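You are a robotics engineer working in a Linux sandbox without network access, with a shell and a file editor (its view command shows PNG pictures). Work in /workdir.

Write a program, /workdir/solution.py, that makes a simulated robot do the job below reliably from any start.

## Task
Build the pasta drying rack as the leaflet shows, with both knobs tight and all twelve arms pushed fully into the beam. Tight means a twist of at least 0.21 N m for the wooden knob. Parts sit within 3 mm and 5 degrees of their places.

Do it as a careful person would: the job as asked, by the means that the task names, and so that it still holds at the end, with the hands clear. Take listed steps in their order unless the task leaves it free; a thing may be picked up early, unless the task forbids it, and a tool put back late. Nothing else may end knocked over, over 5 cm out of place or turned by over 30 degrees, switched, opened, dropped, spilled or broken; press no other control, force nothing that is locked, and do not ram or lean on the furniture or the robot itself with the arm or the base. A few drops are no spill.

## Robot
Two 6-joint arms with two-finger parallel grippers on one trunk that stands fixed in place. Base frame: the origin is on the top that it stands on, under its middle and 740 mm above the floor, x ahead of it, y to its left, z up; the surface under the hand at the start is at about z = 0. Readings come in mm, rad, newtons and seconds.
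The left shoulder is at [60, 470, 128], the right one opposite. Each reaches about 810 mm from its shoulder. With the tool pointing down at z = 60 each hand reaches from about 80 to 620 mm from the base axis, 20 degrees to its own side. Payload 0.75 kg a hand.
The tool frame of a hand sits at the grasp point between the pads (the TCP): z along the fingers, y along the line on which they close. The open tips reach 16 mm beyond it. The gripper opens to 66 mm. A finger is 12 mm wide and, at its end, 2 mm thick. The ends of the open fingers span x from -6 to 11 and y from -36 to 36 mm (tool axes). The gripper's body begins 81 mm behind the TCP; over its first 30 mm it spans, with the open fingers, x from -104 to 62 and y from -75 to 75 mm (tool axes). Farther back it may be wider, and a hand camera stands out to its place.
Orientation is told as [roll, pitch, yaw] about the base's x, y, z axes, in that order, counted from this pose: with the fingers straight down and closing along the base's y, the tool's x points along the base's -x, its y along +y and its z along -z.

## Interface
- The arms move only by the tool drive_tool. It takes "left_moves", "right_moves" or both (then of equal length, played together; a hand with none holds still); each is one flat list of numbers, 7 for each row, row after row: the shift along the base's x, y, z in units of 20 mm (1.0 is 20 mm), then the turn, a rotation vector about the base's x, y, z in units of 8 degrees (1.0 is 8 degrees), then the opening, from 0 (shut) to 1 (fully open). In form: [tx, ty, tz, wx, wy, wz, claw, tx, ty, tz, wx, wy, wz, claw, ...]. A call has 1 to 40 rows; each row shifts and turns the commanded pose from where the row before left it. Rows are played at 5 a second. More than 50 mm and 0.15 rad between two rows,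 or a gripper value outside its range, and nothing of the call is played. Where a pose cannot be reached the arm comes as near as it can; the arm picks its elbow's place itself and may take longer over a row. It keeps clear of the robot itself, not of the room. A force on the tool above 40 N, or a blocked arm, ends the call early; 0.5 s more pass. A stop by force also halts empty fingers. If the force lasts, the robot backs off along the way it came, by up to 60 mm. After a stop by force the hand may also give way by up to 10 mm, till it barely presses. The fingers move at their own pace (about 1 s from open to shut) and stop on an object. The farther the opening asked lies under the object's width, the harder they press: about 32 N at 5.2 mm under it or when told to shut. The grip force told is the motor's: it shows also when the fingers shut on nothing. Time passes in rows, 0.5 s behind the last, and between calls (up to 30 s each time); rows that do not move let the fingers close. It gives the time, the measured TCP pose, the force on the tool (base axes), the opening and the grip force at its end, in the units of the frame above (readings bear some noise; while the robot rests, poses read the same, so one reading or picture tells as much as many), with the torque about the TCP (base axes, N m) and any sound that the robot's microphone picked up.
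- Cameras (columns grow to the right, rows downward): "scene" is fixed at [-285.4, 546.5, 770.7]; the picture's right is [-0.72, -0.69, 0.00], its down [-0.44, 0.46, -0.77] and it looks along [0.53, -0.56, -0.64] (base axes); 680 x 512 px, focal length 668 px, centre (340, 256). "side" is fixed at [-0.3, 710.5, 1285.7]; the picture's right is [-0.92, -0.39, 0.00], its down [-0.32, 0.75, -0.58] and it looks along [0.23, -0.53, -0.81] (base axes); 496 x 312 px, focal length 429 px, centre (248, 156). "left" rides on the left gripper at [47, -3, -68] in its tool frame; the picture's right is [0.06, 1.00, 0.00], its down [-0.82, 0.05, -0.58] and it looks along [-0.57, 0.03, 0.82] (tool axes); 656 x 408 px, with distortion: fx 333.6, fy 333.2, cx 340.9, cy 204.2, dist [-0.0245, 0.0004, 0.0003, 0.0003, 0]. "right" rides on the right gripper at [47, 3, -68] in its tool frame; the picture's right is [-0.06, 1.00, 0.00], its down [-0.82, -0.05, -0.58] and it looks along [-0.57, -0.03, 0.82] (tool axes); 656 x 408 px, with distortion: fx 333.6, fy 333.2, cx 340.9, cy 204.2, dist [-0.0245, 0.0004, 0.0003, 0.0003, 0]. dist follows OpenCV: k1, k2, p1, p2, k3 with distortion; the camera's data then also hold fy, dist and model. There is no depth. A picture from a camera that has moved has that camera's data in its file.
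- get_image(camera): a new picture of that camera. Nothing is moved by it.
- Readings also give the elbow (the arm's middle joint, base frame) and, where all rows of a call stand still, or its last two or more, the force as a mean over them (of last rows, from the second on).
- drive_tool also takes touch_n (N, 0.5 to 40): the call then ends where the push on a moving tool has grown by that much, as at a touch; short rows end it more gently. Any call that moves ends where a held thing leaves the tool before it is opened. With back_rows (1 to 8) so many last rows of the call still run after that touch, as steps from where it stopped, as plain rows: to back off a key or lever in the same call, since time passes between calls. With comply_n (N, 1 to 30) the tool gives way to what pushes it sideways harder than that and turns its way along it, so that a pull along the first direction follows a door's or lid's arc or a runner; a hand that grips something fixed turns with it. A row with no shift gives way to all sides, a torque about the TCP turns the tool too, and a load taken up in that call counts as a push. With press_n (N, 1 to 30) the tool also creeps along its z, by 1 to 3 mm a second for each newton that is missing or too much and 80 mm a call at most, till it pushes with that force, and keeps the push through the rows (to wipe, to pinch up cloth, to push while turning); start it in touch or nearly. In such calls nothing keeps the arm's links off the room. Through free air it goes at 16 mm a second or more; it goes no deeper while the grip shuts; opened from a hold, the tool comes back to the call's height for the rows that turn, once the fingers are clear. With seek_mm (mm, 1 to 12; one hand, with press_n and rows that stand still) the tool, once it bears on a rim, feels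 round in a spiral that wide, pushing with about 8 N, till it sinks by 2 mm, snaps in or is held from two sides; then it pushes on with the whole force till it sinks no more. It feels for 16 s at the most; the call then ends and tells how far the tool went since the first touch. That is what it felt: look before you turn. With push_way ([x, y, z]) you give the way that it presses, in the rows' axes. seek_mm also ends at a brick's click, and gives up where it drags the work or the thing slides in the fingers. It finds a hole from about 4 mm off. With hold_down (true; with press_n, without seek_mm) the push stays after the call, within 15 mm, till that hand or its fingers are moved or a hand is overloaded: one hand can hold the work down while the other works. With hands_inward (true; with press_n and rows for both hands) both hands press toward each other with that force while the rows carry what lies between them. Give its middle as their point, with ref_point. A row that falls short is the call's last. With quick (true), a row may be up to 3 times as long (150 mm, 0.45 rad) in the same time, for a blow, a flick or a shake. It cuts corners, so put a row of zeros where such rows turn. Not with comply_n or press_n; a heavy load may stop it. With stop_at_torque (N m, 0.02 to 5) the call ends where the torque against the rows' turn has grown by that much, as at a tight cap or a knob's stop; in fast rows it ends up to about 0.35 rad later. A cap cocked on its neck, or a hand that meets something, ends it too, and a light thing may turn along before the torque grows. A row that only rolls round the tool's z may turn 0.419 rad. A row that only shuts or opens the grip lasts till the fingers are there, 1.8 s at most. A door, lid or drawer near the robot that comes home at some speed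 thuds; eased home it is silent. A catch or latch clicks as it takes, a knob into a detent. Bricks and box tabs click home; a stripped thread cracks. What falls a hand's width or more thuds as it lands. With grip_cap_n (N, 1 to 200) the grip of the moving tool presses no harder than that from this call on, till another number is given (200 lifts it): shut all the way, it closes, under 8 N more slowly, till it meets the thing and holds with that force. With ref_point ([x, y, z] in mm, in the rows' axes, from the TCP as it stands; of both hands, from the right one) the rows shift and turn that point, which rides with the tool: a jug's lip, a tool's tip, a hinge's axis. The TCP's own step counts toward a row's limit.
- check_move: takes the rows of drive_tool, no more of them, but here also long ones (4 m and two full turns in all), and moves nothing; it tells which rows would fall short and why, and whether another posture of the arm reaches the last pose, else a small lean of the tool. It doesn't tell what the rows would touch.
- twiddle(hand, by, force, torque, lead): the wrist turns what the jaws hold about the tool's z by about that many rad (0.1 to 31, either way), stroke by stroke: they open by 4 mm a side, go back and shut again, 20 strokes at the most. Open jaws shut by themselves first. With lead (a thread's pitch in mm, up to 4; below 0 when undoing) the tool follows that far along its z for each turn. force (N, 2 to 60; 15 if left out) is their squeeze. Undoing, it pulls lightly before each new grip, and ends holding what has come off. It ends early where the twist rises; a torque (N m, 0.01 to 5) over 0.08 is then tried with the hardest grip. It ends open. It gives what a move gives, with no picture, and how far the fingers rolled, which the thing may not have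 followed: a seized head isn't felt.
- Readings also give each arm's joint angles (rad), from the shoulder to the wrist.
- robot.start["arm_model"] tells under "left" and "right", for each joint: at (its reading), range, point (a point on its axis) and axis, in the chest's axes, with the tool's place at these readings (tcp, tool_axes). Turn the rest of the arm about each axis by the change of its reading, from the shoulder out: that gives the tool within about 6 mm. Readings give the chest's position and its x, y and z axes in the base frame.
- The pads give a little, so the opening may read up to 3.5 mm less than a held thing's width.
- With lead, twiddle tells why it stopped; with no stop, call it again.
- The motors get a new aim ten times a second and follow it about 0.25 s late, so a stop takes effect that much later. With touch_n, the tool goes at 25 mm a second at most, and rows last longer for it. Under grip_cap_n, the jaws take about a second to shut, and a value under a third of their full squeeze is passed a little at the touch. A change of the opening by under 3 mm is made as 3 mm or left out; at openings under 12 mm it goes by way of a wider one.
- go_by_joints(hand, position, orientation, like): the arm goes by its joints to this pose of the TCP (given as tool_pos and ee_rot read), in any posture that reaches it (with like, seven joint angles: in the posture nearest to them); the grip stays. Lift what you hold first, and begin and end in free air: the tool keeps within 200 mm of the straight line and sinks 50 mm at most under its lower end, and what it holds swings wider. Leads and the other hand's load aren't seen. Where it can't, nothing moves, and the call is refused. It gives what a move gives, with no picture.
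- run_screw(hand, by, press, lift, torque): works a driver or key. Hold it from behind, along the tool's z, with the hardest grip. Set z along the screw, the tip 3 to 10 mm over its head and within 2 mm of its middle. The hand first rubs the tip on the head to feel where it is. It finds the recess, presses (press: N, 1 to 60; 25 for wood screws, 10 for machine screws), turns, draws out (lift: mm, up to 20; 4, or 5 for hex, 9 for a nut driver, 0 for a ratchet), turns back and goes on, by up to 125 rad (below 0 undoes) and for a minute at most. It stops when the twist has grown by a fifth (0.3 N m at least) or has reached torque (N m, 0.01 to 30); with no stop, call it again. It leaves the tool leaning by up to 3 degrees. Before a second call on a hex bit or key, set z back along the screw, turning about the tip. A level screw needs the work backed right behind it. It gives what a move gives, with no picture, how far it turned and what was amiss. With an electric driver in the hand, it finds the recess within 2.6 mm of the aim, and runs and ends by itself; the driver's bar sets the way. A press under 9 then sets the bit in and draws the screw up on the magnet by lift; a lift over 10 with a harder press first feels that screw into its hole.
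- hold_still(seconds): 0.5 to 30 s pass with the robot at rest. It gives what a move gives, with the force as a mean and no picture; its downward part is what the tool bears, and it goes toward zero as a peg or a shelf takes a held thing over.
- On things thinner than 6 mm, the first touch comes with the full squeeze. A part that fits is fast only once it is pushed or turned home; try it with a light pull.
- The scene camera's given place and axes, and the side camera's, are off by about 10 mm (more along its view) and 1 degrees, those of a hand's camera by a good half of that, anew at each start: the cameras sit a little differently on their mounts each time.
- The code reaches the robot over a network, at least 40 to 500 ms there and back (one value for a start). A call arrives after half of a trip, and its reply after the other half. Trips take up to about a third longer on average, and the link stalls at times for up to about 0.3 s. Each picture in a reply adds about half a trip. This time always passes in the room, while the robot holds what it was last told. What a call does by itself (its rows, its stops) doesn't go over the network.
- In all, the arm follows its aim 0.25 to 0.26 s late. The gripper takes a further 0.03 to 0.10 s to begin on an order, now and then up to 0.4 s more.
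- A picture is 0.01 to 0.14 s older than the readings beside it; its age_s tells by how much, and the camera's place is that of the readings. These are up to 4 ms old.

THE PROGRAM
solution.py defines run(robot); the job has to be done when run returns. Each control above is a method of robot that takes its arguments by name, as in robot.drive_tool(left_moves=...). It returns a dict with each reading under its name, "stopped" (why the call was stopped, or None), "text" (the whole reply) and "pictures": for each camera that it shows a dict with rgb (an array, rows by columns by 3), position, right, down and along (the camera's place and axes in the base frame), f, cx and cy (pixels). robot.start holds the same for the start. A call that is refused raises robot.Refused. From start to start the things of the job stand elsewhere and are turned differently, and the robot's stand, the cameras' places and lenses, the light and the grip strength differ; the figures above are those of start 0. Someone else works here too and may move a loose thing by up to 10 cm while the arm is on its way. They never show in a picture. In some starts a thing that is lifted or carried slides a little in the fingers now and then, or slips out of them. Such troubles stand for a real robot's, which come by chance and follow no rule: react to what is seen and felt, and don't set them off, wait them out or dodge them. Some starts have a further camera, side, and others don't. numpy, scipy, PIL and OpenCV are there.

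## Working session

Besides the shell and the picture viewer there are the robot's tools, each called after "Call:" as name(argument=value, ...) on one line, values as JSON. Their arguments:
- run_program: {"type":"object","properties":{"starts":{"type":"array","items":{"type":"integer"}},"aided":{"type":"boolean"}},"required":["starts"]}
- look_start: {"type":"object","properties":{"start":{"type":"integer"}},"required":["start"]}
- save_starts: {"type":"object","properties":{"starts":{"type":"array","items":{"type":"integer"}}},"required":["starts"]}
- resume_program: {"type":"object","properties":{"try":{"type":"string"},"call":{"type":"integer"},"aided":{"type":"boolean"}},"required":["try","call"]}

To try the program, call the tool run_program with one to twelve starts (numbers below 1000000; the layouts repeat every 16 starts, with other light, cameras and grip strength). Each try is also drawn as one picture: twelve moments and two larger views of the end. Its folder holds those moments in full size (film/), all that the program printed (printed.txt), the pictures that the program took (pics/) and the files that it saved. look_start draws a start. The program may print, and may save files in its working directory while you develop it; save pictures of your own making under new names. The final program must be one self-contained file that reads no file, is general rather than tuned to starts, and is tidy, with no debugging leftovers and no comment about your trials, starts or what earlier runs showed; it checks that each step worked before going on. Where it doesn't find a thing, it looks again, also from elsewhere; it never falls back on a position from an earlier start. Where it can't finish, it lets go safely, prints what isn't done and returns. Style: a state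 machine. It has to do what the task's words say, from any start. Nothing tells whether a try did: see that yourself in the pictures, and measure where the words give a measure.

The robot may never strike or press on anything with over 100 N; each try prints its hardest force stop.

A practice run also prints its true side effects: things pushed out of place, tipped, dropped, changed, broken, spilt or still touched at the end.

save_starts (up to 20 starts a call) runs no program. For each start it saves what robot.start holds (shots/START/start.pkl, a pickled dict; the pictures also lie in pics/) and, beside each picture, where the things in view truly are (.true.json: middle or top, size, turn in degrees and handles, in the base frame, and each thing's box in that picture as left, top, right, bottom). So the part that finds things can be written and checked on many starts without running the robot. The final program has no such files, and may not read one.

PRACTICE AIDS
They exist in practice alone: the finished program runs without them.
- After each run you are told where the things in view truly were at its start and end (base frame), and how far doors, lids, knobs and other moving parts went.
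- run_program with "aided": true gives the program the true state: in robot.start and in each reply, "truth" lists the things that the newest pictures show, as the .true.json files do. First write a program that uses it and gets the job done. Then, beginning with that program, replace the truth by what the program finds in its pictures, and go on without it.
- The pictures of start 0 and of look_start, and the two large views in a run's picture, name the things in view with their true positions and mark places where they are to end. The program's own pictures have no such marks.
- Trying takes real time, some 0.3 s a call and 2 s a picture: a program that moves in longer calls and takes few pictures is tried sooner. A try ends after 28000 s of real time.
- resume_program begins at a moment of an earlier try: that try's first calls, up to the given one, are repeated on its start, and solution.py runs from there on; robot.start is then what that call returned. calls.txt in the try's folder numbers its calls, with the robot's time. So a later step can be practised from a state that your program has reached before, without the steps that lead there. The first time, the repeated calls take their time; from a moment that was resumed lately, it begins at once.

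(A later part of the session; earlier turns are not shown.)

```bash
cd /workdir && cat src/e_belief.py src/f_hand.py src/g_room.py
```

```text
from d_arm import *  # dev


# ---------------------------------------------------------------- what is known of where things are

class Node:
    """An estimated pose, given in the axes of its parent (or of the base frame)."""

    def __init__(self, T, parent=None):
        self.T, self.parent, self.index = T, parent, None

    def motion(self):
        return np.eye(6)

    def nudge(self, xi):
        self.T = self.T @ step(xi)

    @property
    def world(self):
        return self.T if self.parent is None else self.parent.world @ self.T

    @property
    def place(self):
        return self.world[:3, 3]


class Linkage(Node):
    """An arm from shoulder to tool. What is estimated is how far its joint readings are off."""

    def __init__(self, parent):
        super().__init__(np.eye(4), parent)
        self.q, self.offsets = np.zeros(6), np.zeros(6)

    def read(self, q):
        self.q, self.T = q, fk(q + self.offsets)

    def motion(self):
        return jacobian(self.q + self.offsets)

    def nudge(self, xi):
        self.offsets = self.offsets + xi
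        self.read(self.q)


class Belief:
    """One Kalman filter over a tree of poses: arms, cameras and parts."""

    def __init__(self):
        self.nodes, self.P = [], np.zeros((0, 0))

    def add(self, node, covariance):
        node.index = slice(len(self.P), len(self.P) + 6)
        self.nodes.append(node)
        self.P = np.pad(self.P, (0, 6))
        self.loosen(node, covariance)
        return node

    def loosen(self, node, covariance):
        self.P[node.index, node.index] += covariance

    def fade(self, node, keep, covariance):
        """Forgets part of what is known of a node, towards the given covariance."""
        self.P[node.index] *= keep
        self.P[:, node.index] *= keep
        self.loosen(node, (1 - keep ** 2) * covariance)

    def reset(self, node, T, covariance, parent=None):
        node.T, node.parent = T, parent
        self.fade(node, 0.0, covariance)

    def locate(self, node):
        """A node's pose in the base frame, and how it moves with the state."""
        if node is None:
            return np.eye(4), np.zeros((6, len(self.P)))
        T, J = self.locate(node.parent)
        J = adjoint(inv(node.T)) @ J
        J[:, node.index] += node.motion()
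        return T @ node.T, J

    def relative(self, origin, node):
        (A, JA), (B, JB) = self.locate(origin), self.locate(node)
        T = inv(A) @ B
        return T, JB - adjoint(inv(T)) @ JA

    def predict(self, origin, node):
        T, J = self.relative(origin, node)
        return T, J @ self.P @ J.T

    def attach(self, node, parent):
        """From now on the node rides with another parent."""
        T, J = self.relative(parent, node)
        node.T, node.parent = pose(rmat(rvec(T[:3, :3])), T[:3, 3]), parent
        self.P[node.index] = J @ self.P
        self.P[:, node.index] = self.P @ J.T

    def innovation(self, origin, node, fit, noise):
        T, J = self.relative(origin, node)
        axes, rows = np.linalg.qr(fit.rows)
        H = rows @ J
        return H, axes.T @ fit.values - rows @ between(fit.T, T), np.eye(len(H)) + rows @ noise @ rows.T + H @ self.P @ H.T

    def surprise(self, origin, node, fit, noise):
        """The squared Mahalanobis distance of a measurement from what is expected."""
        _, miss, S = self.innovation(origin, node, fit, noise)
        return float(miss @ np.linalg.solve(S, miss))

    def measure(self, origin, node, fit, noise):
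        H, miss, S = self.innovation(origin, node, fit, noise)
        gain = np.linalg.solve(S, H @ self.P).T
        change = gain @ miss
        self.P -= gain @ S @ gain.T
        self.P = (self.P + self.P.T) / 2 + np.diag((0.03 * change) ** 2)   # room for the error of linearising
        for each in self.nodes:
            each.nudge(change[each.index])

    def tell(self, origin, node, T, covariance):
        """Takes in that the node is at pose T from the origin."""
        self.measure(origin, node, Fit(T, np.linalg.inv(root(covariance)), np.zeros(6)), np.zeros((6, 6)))


def turned(covariance, R):
    """A pose covariance given in outer axes, in those of a thing whose orientation is R."""
    A = adjoint(pose(R.T))
    return A @ covariance @ A.T
from e_belief import *  # dev


# ---------------------------------------------------------------- the hands

OPEN = 66.0                                                   # the widest gap between the fingers
LEVERS = np.array([520, 520, 430, 200, 220, 120])              # mm that the hand sweeps per radian of each joint
STIFFNESS = np.array([43, 265, 227, 10, 37, 10.4]) * 1000     # N mm per radian
SLACK = spread(0.7, 0.2)                                       # what the model of an arm leaves unexplained


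class Trouble(Exception):
    """A step did not go as it should."""


def travel(a, b):
    return norm((a - b) * LEVERS, axis=-1)


def sag(q):
    """How far each joint's aim has to lead it to bear the arm's weight."""
    L = links(q)
    axes, origins = np.einsum('...jab,jb->...ja', L[..., :3, :3], AXES), L[..., :3, 3]
    gripper = origins[..., 5:, :] + 90 * L[..., 5:, :3, 0]
    moments = np.cross(axes, gripper - origins)[..., 2]
    moments[..., 1] += 0.8 * np.cross(axes[..., 1, :], origins[..., 2, :])[..., 2]
    return moments * [0, 0.5, 0.5, 1.2, 0.6, 0] * DEG / 300


def play(q):
    """How far friction lets each joint trail its aim. The shoulder's grows with its load."""
    return np.array([0.17, 0.33, 0.38, 0.15, 0.18, 0.22]) * DEG + np.abs(sag(q)) * [0, 0.5, 0, 0, 0, 0]


ARM_BALLS = {1: [(0, 0, z, 32) for z in range(120, 271, 50)] + [(18, 0, 300, 50)],
             2: [(0, 0, 0, 62)] + [(x, 0, 0, 55) for x in range(60, 301, 60)],
             4: [(45, 0, 0, 46)]}
BODY_BALLS = [(0, -35, -98, 33), (0, 0, -110, 40), (0, 35, -98, 33), (53, 0, -76, 16), (32, 0, -88, 14),
              (-50, 0, -122, 24), (-82, 0, -110, 35)]
FINGER_BALLS = [(1, 1.5, 13, 3), (6, 1.5, 13, 3), (0, 3.5, 6, 4.5), (7, 3.5, 6, 4.5), (-2, 5.5, -3, 6), (7, 5.5, -3, 6),
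                (-4, 9, -15, 8.5), (7, 9, -15, 8.5), (-7, 13, -30, 12), (6, 13, -30, 12), (0, 18, -55, 23), (0, 22, -85, 25)]


class Hand:
    """One arm with its gripper and camera: its readings, its estimated pose and the rows that move it."""

    def __init__(self, name, belief, start):
        self.name, self.belief = name, belief
        self.side = 1 if name == 'left' else -1
        self.stand = belief.add(Node(shift(60, 470 * self.side, 128)), spread((5, 5, 3), 0.4))
        self.linkage = belief.add(Linkage(self.stand), np.diag(np.square(np.array([1.2, 0.6, 0.6, 2.5, 1.8, 2.2]) * DEG)))
        self.tool = belief.add(Node(np.eye(4), self.linkage), SLACK)
        self.read(start)
        mount = inv(self.tool.world) @ View(start['pictures'][name]).given
        self.camera = belief.add(Node(mount, self.tool), spread((3.5, 3.5, 6), 0.45))
        self.opening, self.load, self.origin = OPEN, None, None
        self.forget_aim()
        self.samples += 8

    @property
    def q(self):
        return self.linkage.q

    def read(self, reply):
        def reading(key):
            return np.array(reply[f'{self.name}_{key}'], float)

        q = reading('joint angles')[[0, 1, 3, 4, 5, 6]] * [-self.side, 1, 1, -self.side, 1, -self.side]
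        told = pose(Rotation.from_euler('xyz', reading('ee_rot')).as_matrix() @ ry(np.pi),
                    reading('tool_pos') - (60, 470 * self.side, 128))
        weights = np.array([1, 1, 1, 200, 200, 200]) / 300
        J = weights[:, None] * jacobian(q)
        q = q + np.linalg.solve(J.T @ J + np.eye(6), J.T @ (weights * between(fk(q), told)))
        moved = travel(q, self.q)
        if moved > 1.2:
            keep = 0.85 * np.exp(-moved / 500)
            self.tool.T = step(keep * between(np.eye(4), self.tool.T))
            self.belief.fade(self.tool, keep, SLACK)
        else:
            self.belief.fade(self.tool, 0.98, SLACK)
        self.linkage.read(q)
        self.gap, self.force, self.torque = float(reading('finger_gap')), reading('ft_force'), reading('torque')

    def posture(self, T):
        """The joint readings at which the tool truly is at T (one pose or a stack)."""
        return ik(inv(self.stand.T) @ T @ inv(self.tool.T)) - self.linkage.offsets

    def pose_at(self, q):
        return self.stand.T @ fk(q + self.linkage.offsets) @ self.tool.T

    def line(self, A, B):
        """Postures along the straight way between two tool poses."""
        xi = between(A, B)
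        count = int(max(norm(xi[:3]) / 10, norm(xi[3:]) / 0.05)) + 2
        return self.posture(np.array([A @ step(t * xi) for t in np.linspace(0, 1, count)]))

    def balls(self, q, gap, extra=()):
        """Centres, for each of a stack of postures, and radii of balls that fill arm, gripper and fingers."""
        L = self.stand.T @ links(q + self.linkage.offsets)
        fingers = [(x, s * (gap / 2 + y), z, r) for x, y, z, r in FINGER_BALLS for s in (-1, 1)]
        groups = [(L[:, j], np.array(balls, float)) for j, balls in ARM_BALLS.items()]
        groups.append((L[:, 5] @ FLANGE @ self.tool.T, np.array(BODY_BALLS + fingers + list(extra))))
        centres = [balls[:, :3] @ np.swapaxes(T[:, :3, :3], 1, 2) + T[:, None, :3, 3] for T, balls in groups]
        return np.concatenate(centres, 1), np.concatenate([balls[:, 3] for _, balls in groups])

    def forget_aim(self):
        """The robot has set its aim to about where the arm stands."""
        self.aim, self.course = self.q + sag(self.q), self.q.copy()
        self.way, self.push, self.samples = np.zeros(6), np.zeros(6), np.full(6, 0.3)

    def learn_aim(self, before):
        """Where the joints come to rest after a move through free air tells what the robot's aim truly is."""
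        telling = (np.abs(self.q - before) * LEVERS > 4) & (np.abs(self.way) == 1)
        self.samples = np.minimum(self.samples + telling, 25)
        self.aim = self.aim - telling * (self.aim - self.q - sag(self.q) - self.way * play(self.q)) / self.samples

    def leads(self, q, force, point=(0, 0, 0)):
        """How far each joint's aim has to lead it for a point of the tool to exert the force."""
        pull = self.pose_at(q)[:3, :3].T @ force
        return jacobian(q + self.linkage.offsets).T @ np.concatenate([pull, np.cross(point, pull)]) / STIFFNESS

    @property
    def twist(self):
        """The torque (N m) exerted about the fingers' axis: the mean of what the wrist's lag and its motor tell."""
        lag = (self.aim - self.q - play(self.q))[5]
        return (lag * STIFFNESS[5] / 1000 - self.torque @ self.tool.world[:3, 2]) / 2

    def aims(self, path, force=None, point=(0, 0, 0)):
        """The aims that lead the arm through these postures, ahead of its sag and friction.

        In free air they start from where the arm truly is. With a force, to be exerted at a point of the tool by
        the end, they carry on the course of the aims before, from which a touch may have kept the arm."""
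        corners = [self.q if force is None and not self.push.any() else self.course] + list(path)
        fine = np.concatenate([np.linspace(a, b, int(travel(a, b) / 5) + 2 + 6 // len(path))[1:]
                               for a, b in zip(corners, corners[1:])])
        bias = self.aim - corners[0] - sag(corners[0]) - self.way * play(corners[0]) - self.push
        push = np.zeros(6) if force is None else self.leads(fine[-1], force, point)
        aims, last = [self.aim], corners[0]
        for q, trail, lead in zip(fine, play(fine), sag(fine) + np.linspace(self.push, push, len(fine) + 1)[1:]):
            self.way = np.clip(self.way + (q - last) * LEVERS / 0.8, -1, 1)
            bias = bias * np.exp(-travel(q, last) / 300)
            aims.append(q + lead + self.way * trail + bias)
            last = q
        self.aim, self.course, self.push = aims[-1], fine[-1], push
        return np.array(aims)

    def easing(self, force=(0, 0, 0)):
        """The aims that take all push but this force off the arm where it stands."""
        self.course, self.way, self.push = self.q.copy(), np.zeros(6), self.leads(self.q, force)
        aims = np.linspace(self.aim, self.q + sag(self.q) + self.push, 8)
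        self.aim = aims[-1]
        return aims

    def rows(self, aims, speed, least=0):
        """Rows for drive_tool that go through these aims, `least` of them or more."""
        T = fk(aims)
        turns = np.arccos(np.clip((np.einsum('nij,nij->n', T[1:, :3, :3], T[:-1, :3, :3]) - 1) / 2, -1, 1))
        effort = np.max([norm(np.diff(T[:, :3, 3], axis=0), axis=1) / 46, turns / 0.138,
                         np.abs(np.diff(aims, axis=0)).max(1) / 0.22], 0)
        done = np.concatenate([[0], np.cumsum(effort + 1e-9)])
        count = max(int(done[-1] / speed) + 1, least - 2)
        single = count == 1 and done[-1] < 0.3 and not least
        paces = np.array([1] if single else [0.5] + [1] * (count - 1) + [0.5, 0.15])
        marks = np.concatenate([[0], np.cumsum(paces)]) * done[-1] / paces.sum()
        T = fk(np.array([np.interp(marks, done, aim) for aim in aims.T]).T)
        return [self.row(B[:3, 3] - A[:3, 3], rvec(B[:3, :3] @ A[:3, :3].T)) for A, B in zip(T, T[1:])]

    def row(self, move=(0, 0, 0), turn=(0, 0, 0)):
        return [float(v) for v in (*np.divide(move, 20), *np.divide(turn, 8 * DEG), self.opening / OPEN)]
from f_hand import *  # dev
from scipy.sparse.csgraph import dijkstra


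# ---------------------------------------------------------------- the room, and ways through it

COUNTS = {'base': 1, 'beam': 1, 'post': 2, 'foot': 2, 'arm': 12, 'knob': 2}
MARGIN = 20.0   # mm to keep from everything on a free move


class Part(Node):
    """A thing on the table. Once it is fitted, `seat` tells where."""

    def __init__(self, kind, T, parent):
        super().__init__(T, parent)
        self.kind, self.seat = kind, None

    @property
    def shape(self):
        return SHAPES[self.kind]

    def balls(self, T):
        balls = self.shape.balls()
        return np.column_stack([apply(T, balls[:, :3]), balls[:, 3]])


class Solids:
    """Rounded boxes and balls to keep clear of."""

    def __init__(self):
        self.items, self.balls = [], np.zeros((0, 4))

    def arm(self, hand, postures=()):
        centres, radii = hand.balls(np.array([hand.q, *postures]), hand.gap)
        self.balls = np.column_stack([centres.reshape(-1, 3), np.tile(radii, len(centres))])
        return self

    def box(self, low, high, T=np.eye(4), radius=0.0):
        self.items.append((inv(T @ shift(*np.add(low, high) / 2)), np.subtract(high, low) / 2, radius))

    def rod(self, a, b, radius):
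        axis = unit(np.subtract(b, a))
        across = unit(np.cross(axis, [0.6, 0.5, 0.62]))
        self.box((0, 0, 0), (norm(np.subtract(b, a)), 0, 0), pose(np.array([axis, across, np.cross(axis, across)]).T, a), radius)

    def part(self, shape, T):
        for low, high in shape.boxes:
            self.box(low, high, T)
        for a, b, radius in shape.rods:
            inset = min(radius, norm(b - a) / 2 - 1) * unit(b - a)
            self.rod(*apply(T, [a + inset, b - inset]), 1.1 * radius)

    def distance(self, centres, radii):
        """The least distance of the balls from the solids, for each set of centres."""
        least = np.full(centres.shape[:-1], 500.0)
        for back, half, radius in self.items:
            out = np.abs(centres @ back[:3, :3].T + back[:3, 3]) - half
            least = np.minimum(least, np.sqrt((np.maximum(out, 0) ** 2).sum(-1)) + np.minimum(out.max(-1), 0) - radius)
        if len(self.balls):
            others, sizes = self.balls[:, :3], self.balls[:, 3]
            squares = (centres ** 2).sum(-1)[..., None] + (others ** 2).sum(-1) - 2 * centres @ others.T
            least = np.minimum(least, (np.sqrt(np.maximum(squares, 0)) - sizes).min(-1))
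        return (least - radii).min(-1)


class Room:
    """Everything that has been found, and what that leaves free for the arms."""

    def __init__(self, start):
        self.belief = Belief()
        self.hands = [Hand(name, self.belief, start) for name in ('left', 'right')]
        self.cameras = {hand.name: hand.camera for hand in self.hands}
        self.cameras['scene'] = self.belief.add(Node(View(start['pictures']['scene']).given), spread((8, 8, 16), 0.9))
        self.parts, self.leaflet, self.trays = [], None, []
        self.hints, self.glimpses = [], []   # kinds and places: to look at yet, and where a part showed in part
        self.back_wall, self.right_wall, self.left_bound = 800.0, -760.0, 345.0

    def other(self, hand):
        return self.hands[hand is self.hands[0]]

    def all(self, kind):
        return [part for part in self.parts if part.kind == kind]

    def missing(self, kind):
        return COUNTS[kind] - len(self.all(kind))

    def forget(self, part):
        """The part is no longer where it was, and is to be looked for round there."""
        self.parts.remove(part)
        self.hints += [(part.kind, part.place[:2] + off) for off in ((0, 90), (0, -90), (0, 0), (0, 0))]

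    def glimpse(self, kind, place):
        if sum(norm(place - before) < 40 for _, before in self.glimpses) < 3:
            self.glimpses.append((kind, place))
            self.hints.append((kind, place))

    @property
    def base(self):
        return self.all('base')[0]

    def fixtures(self):
        """Walls, the robot's own stands, the leaflet and the neighbouring work place."""
        solids = Solids()
        solids.box((self.back_wall, -2000, -100), (2000, 2000, 2000))
        solids.box((-2000, -2000, -100), (2000, self.right_wall, 2000))
        for x, y, z in ((200, self.left_bound, 40), (200, 500, 150), (470, 440, 270)):
            solids.box((x, y, -100), (2000, 2000, z))
        solids.rod((0, 0, 0), (0, 0, 50), 52)
        solids.rod((0, 0, 50), (-180, 0, 585), 32)
        for hand in self.hands:
            x, y, _ = hand.stand.place
            solids.rod((x, y, 0), (x, y, 70), 75)
            solids.box((x - 200, y - 85, -20), (x + 85, y + 85, 0), radius=22)
        if self.leaflet is not None:
            solids.box((0, -212, 0), (6, 212, 302), self.leaflet.world @ pose(ry(30 * DEG)))
            solids.box((0, -212, 0), (190, 212, 4), self.leaflet.world)
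        return solids

    def obstacles(self, skip=(), table=True, fixtures=True):
        solids = self.fixtures() if fixtures else Solids()
        if table:
            solids.box((-2000, -2000, -500), (2000, 2000, 0))
        for part in self.parts:
            if part not in skip:
                solids.part(part.shape, part.world)
        return solids

    def route(self, hand, goal):
        """Postures that lead freely to the goal: the shortest way over a random road map, checked as needed."""
        solids = self.obstacles([hand.load]).arm(self.other(hand))
        extra = () if hand.load is None else hand.load.balls(hand.load.T)
        gap, ends = max(hand.gap, hand.opening), np.array([hand.q, goal])
        at_ends = solids.distance(*hand.balls(ends, gap, extra))

        def free(q):
            needed = np.minimum((at_ends - 2 + 0.12 * travel(q[:, None], ends)).min(1), MARGIN)
            return solids.distance(*hand.balls(q, gap, extra)) >= needed

        def passable(a, b):
            q = np.linspace(a, b, int(travel(a, b) / 14) + 2)
            return free(q[::5]).all() and free(q).all()

        if passable(*ends):
            return [goal]
        rng = np.random.default_rng(0)
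        for count, scatter in ((120, 0.25), (300, 0.6)):
            raised = hand.posture(np.array([shift(z=z) @ T for T in hand.pose_at(ends) for z in (40, 90, 160, 240)]))
            drawn = ends[0] + rng.uniform(-0.1, 1.1, (count, 1)) * (ends[1] - ends[0]) + rng.normal(0, scatter, (count, 6))
            drawn[:, 1] -= rng.uniform(0, 0.6, count)
            stops = np.clip(np.concatenate([raised, drawn]), LOW, HIGH)
            stops = np.concatenate([ends, stops[free(stops)]])
            lengths, checked = travel(stops[:, None], stops) + 30, set()
            for _ in range(150):
                total, before = dijkstra(lengths, indices=1, return_predecessors=True)
                if not np.isfinite(total[0]):
                    break
                way = [0]
                while way[-1] != 1:
                    way.append(before[way[-1]])
                for a, b in zip(way, way[1:]):
                    if (a, b) not in checked and not passable(stops[a], stops[b]):
                        lengths[a, b] = lengths[b, a] = np.inf
                        break
                    checked.add((a, b))
                else:
                    return list(stops[way[1:]])
        raise Trouble(f'no free way for the {hand.name} arm')
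```

```bash
cd /workdir && cat src/h_sight.py src/i_motion.py
```

```text
from g_room import *  # dev


# ---------------------------------------------------------------- finding and following parts in pictures

SIZES = {'base': (270, 70, 30), 'beam': (270, 40, 26), 'post': (215, 30, 30), 'foot': (160, 30, 30),
         'arm': (150, 10, 24), 'knob': (25, 25, 22)}
DARK_KINDS = ('foot', 'beam')
RESTS = {'base': [shift(z=15)],
         'beam': [shift(z=13), pose(rx(np.pi / 2), (0, 0, 20))],
         'post': [shift(8, 0, 15), pose(rz(np.pi), (-8, 0, 15))],
         'foot': [pose(rx(k * np.pi / 2), (0, 0, 15)) for k in range(4)],
         'arm': [shift(z=19), shift(z=5)],
         'knob': [shift(z=11)]}
FINGER_MASK = np.array([(8.7, 0, 15.9), (8.7, 1.8, 15.9), (18, 22.5, -30.4), (18, 70, -30.4), (-23.5, 70, -44.4),
                        (-23.5, 6.1, -44.4), (-1.5, 0, 15.9)])
PROPPED = spread((0, 0, 7), (0, 5, 0))   # how a stray arm may lie, on or against something
FIT_NOISE = spread(0.15, 0.08)
CELL = 2.5   # mm, of the maps that show the table from above


def flat(T, mm, degrees):
    """The covariance, in its own axes, of a thing at T that may have slid and turned on the table."""
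    return turned(spread((mm, mm, 0.01), (0.001, 0.001, degrees)), T[:3, :3])


class Sight(View):
    """A picture together with what is known of the room."""

    def __init__(self, room, name, picture):
        super().__init__(picture)
        self.room, self.belief, self.camera = room, room.belief, room.cameras[name]
        self.name = name  # dev
        self.tones = None
        mask = np.zeros((self.h, self.w), np.uint8)
        back = inv(self.camera.world)
        balls = [(np.linspace((0, 0, 20), (-180, 0, 585), 30), np.r_[50, 45, 40, np.full(27, 30)])]
        for hand in room.hands:
            if hand.camera is self.camera:
                for side in (-1, 1):
                    corners = apply(inv(self.camera.T), (FINGER_MASK + (0, hand.gap / 2, 0)) * (1, side, 1))
                    cv2.fillPoly(mask, [np.round(self.project(corners)).astype(np.int32)], 1)
            else:
                (centres,), radii = hand.balls(hand.q[None], hand.gap)
                balls.append((centres, radii))
        for centres, radii in balls:
            for centre, radius in zip(apply(back, centres), radii):
                if centre[2] > radius:
                    across = unit(np.cross(centre, EX))
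                    rim = [centre + 1.05 * radius * rmat(a * unit(centre)) @ across for a in np.arange(10) * np.pi / 5]
                    cv2.fillConvexPoly(mask, np.round(self.project(np.array(rim))).astype(np.int32), 1)
        self.hidden = cv2.dilate(mask, np.ones((7, 7))) > 0

    # -- following what is known

    def screens(self, shape, T, part=None):
        """The other parts that may hide some of a shape at T."""
        camera = self.camera.world
        points = apply(T, outline_points(shape, inv(T)[:3, 3], self.f, 10.0)[0])
        backs = [(other.shape, inv(other.world) @ camera) for other in self.room.parts if other is not part]
        return [(other, back) for other, back in backs if blocked(other, back[:3, 3], apply(back, points), -6).any()]

    def share(self, shape, T, part=None):
        """How many points of the shape's outline show, and what share of all that is."""
        eye = inv(T)[:3, 3]
        whole = np.count_nonzero(~blocked(shape, eye, outline_points(shape, eye, self.f)[0]))
        count = Outline(self, shape, T).count and Outline(self, shape, T, self.screens(shape, T, part)).count
        return count, count / max(whole, 1)

    def follow(self, part, doubt=None):
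        """Takes in where a known part shows. True if it is there, False if not, None if the picture can't tell.

        `doubt` is a node and a covariance: how that node may have moved since it was last seen."""
        T, J = self.belief.relative(self.camera, part)
        count, share = self.share(part.shape, T, part)
        if count < 12 or (count < 24 and share < 0.5):
            return None
        covariance, screens = J @ self.belief.P @ J.T + 4 * FIT_NOISE, self.screens(part.shape, T, part)
        noise = self.noise(part.kind, T)
        fit = match(self, part.shape, T, covariance, screens)
        steady = fit.support > 0.6 and self.belief.surprise(self.camera, part, fit, noise) < 30
        wider = None  # dev
        if doubt is not None and (share > 0.25 or doubt[0].parent is not None):
            node, moved = doubt
            wider = match(self, part.shape, T, covariance + J[:, node.index] @ moved @ J[:, node.index].T, screens)
            if wider.support > 0.7 and (not steady or (wider.score > fit.score + 0.03
                                                       and self.belief.surprise(self.camera, part, wider, noise) > 25)):
                self.belief.loosen(node, moved)
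                fit, steady = wider, True
        note('follow', self, part, fit, T, steady, fit is not None and doubt is not None and fit is wider)  # dev
        if steady:
            self.belief.measure(self.camera, part, fit, noise)
        return steady or (False if share > 0.3 and fit.support <= 0.6 else None)

    def noise(self, kind, T):
        """The errors that all edges of a fitted shape share."""
        ray = T[:3, :3].T @ T[:3, 3]
        blur = 0.3 * norm(ray) / self.f
        covariance, scale = FIT_NOISE + spread(blur, 0), (0.2 + blur) / SIZES.get(kind, [40])[0]
        if kind == 'leaflet':
            covariance = spread(3, 2)
        covariance[:3, :3] += np.outer(ray, ray) * scale ** 2
        return covariance

    def follow_all(self, parts):
        """Follows the parts, those that show best first."""
        back = inv(self.camera.world)
        ranked = sorted(parts, key=lambda part: -Outline(self, part.shape, back @ part.world).count)
        return {part: self.follow(part) for part in ranked}

    def follow_fingers(self, hand):
        """Takes in where the fingers show to their own camera."""
        hidden, self.hidden = self.hidden, np.zeros_like(self.hidden)
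        T, covariance = self.belief.predict(hand.camera, hand.tool)
        fit = match(self, finger_shape(hand.gap), T, covariance + FIT_NOISE)
        self.hidden, self.maps = hidden, {}
        note('fingers', self, hand, fit, T)  # dev
        if fit.support > 0.7:
            self.belief.measure(hand.camera, hand.tool, fit, spread(0.3, 0.2))

    # -- finding what is not known

    def from_above(self, image, x, y, z):
        """The image's values at points of the room, and whether each of them shows."""
        points = apply(inv(self.camera.world), np.stack(np.broadcast_arrays(x, y, z), -1))
        pixels = self.project(points).astype(np.float32)
        shown = self.shows(pixels.reshape(-1, 2), 1).reshape(pixels.shape[:-1]) & (points[..., 2] > 30)
        return cv2.remap(image, pixels, None, cv2.INTER_LINEAR), shown

    def tone(self):
        """Each pixel's lightness, warmth and yellowness, compared with the table's."""
        if self.tones is None:
            colours = cv2.GaussianBlur(self.smooth, (0, 0), 0.8) + 1
            samples, shown = self.from_above(colours, *np.mgrid[0:620:6, -600:330:6], 0)
            samples = samples[shown] if shown.sum() > 50 else colours[~self.hidden]
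            redness = samples[:, 0] / samples[:, 1]
            relative = colours / np.median(samples[redness > 0.88 * np.percentile(redness, 70)], 0)
            light = relative.mean(2)
            self.tones = np.log(light), relative @ [1, 0, -1] / (light + 0.15), relative @ [-0.62, 1, -0.38] / (light + 0.15)
        return self.tones

    def likeness(self, kind):
        """How much each pixel looks like the wood of this kind of part, from 0 to 1."""
        light, warmth, yellow = self.tone()
        if kind in DARK_KINDS:
            image = np.clip(-yellow / 0.045, -0.3, 1.2)
        else:
            image = (np.clip(yellow / 0.025, -0.5, 1.2) + np.clip(light / 0.45, -0.2, 1)) / 2
        return np.where((warmth > -0.3) & (np.abs(yellow) < 0.2), image, 0).astype(np.float32)

    def silhouette(self, shape, T):
        mask = np.zeros((self.h, self.w), np.uint8)
        points = apply(T, outline_points(shape, inv(T)[:3, 3], self.f)[0])
        points = points[points[:, 2] > 30]
        if len(points) > 2:
            cv2.fillConvexPoly(mask, cv2.convexHull(np.round(self.project(points)).astype(np.int32)), 1)
        return mask

    def unexplained(self, kind):
        """The likeness of all that is not a known thing."""
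        image, back = self.likeness(kind), inv(self.camera.world)
        for part in self.room.parts + [self.room.leaflet] * (self.room.leaflet is not None):
            image[cv2.dilate(self.silhouette(part.shape, back @ part.world), np.ones((3, 3))) > 0] = 0
        return image

    def filled(self, kind, T, image):
        """The share of a part at T that has the colour it should."""
        pixels = self.project(apply(T, SHAPES[kind].balls()[:, :3]))
        u, v = np.round(pixels[self.shows(pixels)]).astype(int).T
        return float((cv2.blur(image, (3, 3))[v, u] > 0.25).mean()) if len(u) else 0.0

    def stands_out(self, kind, T, image):
        """Whether a part at T is as light and warm as its wood, and little round it has its colour too."""
        light, warmth, _ = self.tone()
        inside, warm = self.silhouette(SHAPES[kind], T), warmth > (-0.2 if kind in DARK_KINDS else -0.04)
        ring = (cv2.dilate(inside, np.ones((11, 11))) > cv2.dilate(inside, np.ones((7, 7)))) & ~self.hidden
        inside = (inside > 0) & ~self.hidden
        spill = (cv2.blur(image * warm, (3, 3))[ring] > 0.55 * np.median(image[inside])).mean()
        lighter = np.median(light[inside]) - np.median(light[ring])
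        self.stats = 'warm %.2f spill %.2f lighter %.2f' % (warm[inside].mean(), spill, lighter)  # dev
        return warm[inside].mean() > 0.5 and spill < (0.1 if kind == 'knob' else 0.25) and (kind in DARK_KINDS or lighter > 0)

    def find_walls(self):
        """The table ends where its redness does, a little short of the walls."""
        redness = np.log((self.smooth[..., 0] + 4) / (self.smooth[..., 1] + 4))
        behind = 620 if self.room.leaflet is None else self.room.leaflet.place[0] + 100
        for wall, (x, y) in (('back_wall', np.mgrid[behind:950:2, -600:400:6]),
                             ('right_wall', np.mgrid[-540:-880:-2, 100:640:4][::-1])):
            values, shown = self.from_above(redness, x, y, 0)
            values = cv2.blur(values, (1, 7))
            drop = (np.clip(values[:-8] - values[8:], -0.15, 0.15) * (shown[:-8] & shown[8:])).mean(1)
            if drop.max() > 0.008:
                setattr(self.room, wall, float((x if wall == 'back_wall' else y)[min(np.argmax(drop) + 9, len(x) - 1), 0]))

    def find_leaflet(self):
        """The white sheet that leans behind the kit."""
        light, warmth, _ = self.tone()
        white = ((light > 0.3) & (warmth < -0.28)).astype(np.float32)
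        x, y = (v.reshape(-1, 1) for v in np.mgrid[350:750:8, -500:250:8])
        across, up = (v.ravel() for v in np.meshgrid([-235, -195, -100, 0, 100, 195, 235], [-0.1, 0.04, 0.3, 0.6, 0.95, 1.1]))
        inside = (np.abs(across) < 210) & (up > 0) & (up < 1)
        values, shown = self.from_above(white, x + 148.5 * up, y + across, 257 * up + 0 * x)
        votes = ((values - 0.5) * shown) @ np.where(inside, 1.0, -1.0)
        best = np.argmax(votes)
        T = shift(x[best, 0], y[best, 0])
        fit = self.try_pose('leaflet', T, flat(T, 12, 3))
        if fit.support > 0.55:
            self.room.leaflet = self.enter('leaflet', fit, T)

    def candidates(self, kind, image, most):
        """Poses on the table at which a patch of the part's size and tone shows."""
        room, (length, width, height) = self.room, SIZES[kind]
        x, y = np.mgrid[-40:room.back_wall + 20:CELL, room.right_wall - 30:room.left_bound + 60:CELL]
        values, shown = self.from_above(image, x, y, height - 6)
        values, middle = values * shown, np.array([x.mean(), y.mean()])
        size = int(np.hypot(*values.shape))
        inner = [int(v / CELL / 2) * 2 + 1 for v in (width, length)]
        outer = [v + 8 for v in inner]
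        found = []
        for angle in np.arange(-np.pi / 2, np.pi / 2, np.pi if kind == 'knob' else 5 * DEG):
            R = rz(angle)[:2, :2]
            warp = np.column_stack([R[::-1, ::-1], ((np.array(values.shape) - 1) / 2 - R @ [size / 2, size / 2])[::-1]])
            chart = cv2.warpAffine(values, warp, (size, size), flags=cv2.INTER_LINEAR | cv2.WARP_INVERSE_MAP)
            score = (cv2.blur(chart, inner) - cv2.blur(chart, outer)) / (1 - np.prod(inner) / np.prod(outer))
            body, aside = cv2.blur(chart, inner), inner[0] + 2
            score = np.minimum(score, 1.5 * (body - np.maximum(np.roll(body, aside, 1), np.roll(body, -aside, 1))))
            for i, j in zip(*np.nonzero((score > 0.25) & (score == cv2.dilate(score, np.ones((9, 9)))))):
                found.append((score[i, j], pose(rz(angle), (*(middle + R @ [i - size / 2, j - size / 2] * CELL), 0))))
        kept = []
        for _, T in sorted(found, key=lambda each: -each[0]):
            if len(kept) < most and all((np.abs(between(K, T)[:2]) > (0.6 * length, width + 8)).any() for K in kept):
                kept.append(T)
        return kept

    def try_pose(self, kind, T, freedom):
        """Fits a part that shows near where it would if it rested at T."""
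        camera, doubt = self.belief.predict(None, self.camera)
        seen = inv(camera) @ T
        tilt = np.sqrt(np.trace(doubt[3:, 3:]) / 3)
        ray = seen[:3, :3].T @ seen[:3, 3]
        covariance = freedom + spread(0.2, tilt / DEG)
        covariance[:3, :3] += np.outer(ray, ray) * tilt ** 2
        return match(self, SHAPES[kind], seen, covariance, self.screens(SHAPES[kind], seen))

    def enter(self, kind, fit, rest, freedom=0.0):
        """Makes a newly found part known. But for the given freedom, it lies as high and as level as the pose `rest`."""
        covariance = flat(rest, 60, 0.1 if kind == 'knob' else 20) + spread(0.15, 0.05) + freedom
        part = self.belief.add(Part(kind, rest, None), covariance)
        self.belief.measure(self.camera, part, fit, self.noise(kind, fit.T))
        return part

    def discover(self, kinds, tumbled=False):
        """Looks for the parts of these kinds that are not known yet."""
        for kind in filter(self.room.missing, kinds):
            image, freedom = self.unexplained(kind), PROPPED * (tumbled and kind == 'arm')
            for T in self.candidates(kind, image, self.room.missing(kind) + 3):
                rests = [T @ rest for rest in (RESTS[kind] if tumbled or kind == 'post' else RESTS[kind][:1])]
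                fit, rest = max(((self.try_pose(kind, rest, flat(rest, 5, 2.5) + freedom), rest) for rest in rests),
                                key=lambda each: each[0].score)
                note('candidate', self, kind, fit, rest, image)  # dev
                if not self.convincing(kind, fit, image):
                    continue
                share = self.share(SHAPES[kind], fit.T)[1]
                if share > 0.85 and self.room.missing(kind):
                    self.room.parts.append(self.enter(kind, fit, rest, freedom))
                elif share > 0.4:
                    self.room.glimpse(kind, rest[:2, 3])

    def convincing(self, kind, fit, image):
        """Whether a fit has the edges and the colour of a part, where nothing else is."""
        centres = apply(self.camera.world @ fit.T, SHAPES[kind].balls()[:, :3])
        self.stats = ''  # dev
        return (fit.support > 0.8 and self.filled(kind, fit.T, image) > 0.8 and self.stands_out(kind, fit.T, image)
                and self.room.obstacles(table=False, fixtures=False).distance(centres, 0.0) > 0)
from h_sight import *  # dev


# ---------------------------------------------------------------- moving and looking

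BEST_RAY = unit([0, -0.2, 1])   # where in its picture a hand camera sees past the fingers best


def frame(z, y):
    """The orientation with this z axis and a y axis near the given one."""
    z = unit(z)
    x = unit(np.cross(y, z))
    return np.array([x, np.cross(z, x), z]).T


class Body:
    """The robot's controls, kept in step with what is known of the room."""

    def __init__(self, robot):
        self.robot, self.room = robot, Room(robot.start)
        self.belief = self.room.belief

    def call(self, control, **arguments):
        try:
            reply = getattr(self.robot, control)(**arguments)
        except self.robot.Refused as refusal:
            raise Trouble(f'{control} was refused: {refusal}')
        for hand in self.room.hands:
            hand.read(reply)
        return reply

    def drive(self, rows):
        """Plays the rows of one hand, or equally many of both."""
        for first in range(0, max(map(len, rows.values())), 40):
            reply = self.call('drive_tool', **{f'{hand.name}_moves': sum(rows[hand][first:first + 40], []) for hand in rows})
            if reply['stopped']:
                for hand in rows:
                    hand.forget_aim()
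                raise Trouble(reply['stopped'])

    def steer(self, aims, speed):
        """Leads one hand, or both in step, through their aims."""
        least = max(len(hand.rows(aims[hand], speed, 3)) for hand in aims) if len(aims) > 1 else 0
        self.drive({hand: hand.rows(aims[hand], speed, least) for hand in aims})

    def move(self, hand, path, speed=1.0, force=None, point=(0, 0, 0)):
        before = hand.q
        self.steer({hand: hand.aims(path, force, point)}, speed)
        if force is None:
            note('  residual', hand.name, (hand.aim - hand.q - sag(hand.q) - hand.way * play(hand.q)) / DEG, hand.way, hand.q)  # dev
            hand.learn_aim(before)

    def ease(self, *hands, force=(0, 0, 0)):
        self.steer({hand: hand.easing(force) for hand in hands}, 0.25)

    def go(self, hand, goal):
        """Takes the arm to a posture, round all obstacles."""
        self.move(hand, self.room.route(hand, goal))

    def glide(self, hand, T, speed=0.4):
        """Takes the tool straight to a pose."""
        path = hand.line(hand.tool.world, T)
        if np.abs(np.diff(np.vstack([hand.q, path]), axis=0)).max() > 1:
            raise Trouble(f'the {hand.name} wrist cannot follow')
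        self.move(hand, path[1:], speed)

    def press(self, hand, T, force=(0, 0, 0), point=(0, 0, 0), speed=0.12):
        """Steers the tool to a pose while it may be in touch with something, to bear on that with the force."""
        self.move(hand, hand.line(hand.pose_at(hand.course), T)[1:], speed, force, point)

    def settle(self, hand, T, tolerance=1.0, point=(0, 0, 0), tries=5):
        """Corrects the tool's pose till a point that rides with it is within the tolerance. Gives what is left."""
        for left in range(tries, -1, -1):
            miss = between(hand.tool.world @ shift(*point), T @ shift(*point))
            error = max(norm(miss[:3]), 60 * norm(miss[3:]))
            note('settle', hand, miss, T)  # dev
            if error < tolerance or not left:
                return error
            self.move(hand, [hand.posture(T)], 0.3)

    def roll(self, hand, angle, pace=0.4):
        """Turns the wrist alone."""
        count = int(abs(angle) / pace) + 1
        turn = fk(hand.aim)[:3, 2] * angle / count
        hand.aim, hand.course = (q + angle * np.eye(6)[5] for q in (hand.aim, hand.course))
        self.drive({hand: [hand.row(turn=turn)] * count})

    def grip(self, hand, opening):
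        hand.opening = opening
        self.drive({hand: [hand.row()]})

    def photograph(self, name):
        return Sight(self.room, name, self.robot.get_image(camera=name)['pictures'][name])

    def face(self, hand, point, distance, **options):
        """Points the hand's camera at a point, if it can."""
        posture = self.vantage(hand, point, distance, **options)
        if posture is not None:
            self.go(hand, posture)
        return posture is not None

    def vantage(self, hand, point, distance, way=-EZ, unlike=None, beside=()):
        """A free posture from which the hand's camera sees the point, looking about along `way`.

        The wrist is turned `unlike` it is in that posture, and the other arm has room for the postures `beside`."""
        rng = np.random.default_rng(1)
        ways = np.array([unit(way + rng.normal(0, scatter, 3)) for scatter in np.linspace(0, 0.6, 900)])
        ranges = distance * (1 + 0.7 * rng.uniform(size=len(ways)) ** 3)
        mount = inv(hand.camera.T @ pose(frame(BEST_RAY, EY)))
        q = hand.posture(np.array([pose(frame(d, rng.normal(size=3)), point - r * d) for d, r in zip(ways, ranges)]) @ mount)
        able = leeway(q) > 0.05
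        q, ways, ranges = q[able], ways[able], ranges[able]
        cost = travel(q, hand.q) / 2500 + 1.5 * norm(ways - unit(way), axis=1) ** 2 + ranges / distance
        if unlike is not None:
            cost += np.maximum(0, 1.2 - np.abs(q - unlike)[:, 5])
        solids = self.room.obstacles([hand.load]).arm(self.room.other(hand), beside)
        cost += 1.5 * (solids.distance(point - np.linspace(40, ranges, 30).T[..., None] * ways[:, None], 8.0) < 0)
        good = solids.distance(*hand.balls(q, OPEN)) > MARGIN + 10
        return q[good][np.argmin(cost[good])] if good.any() else None
```

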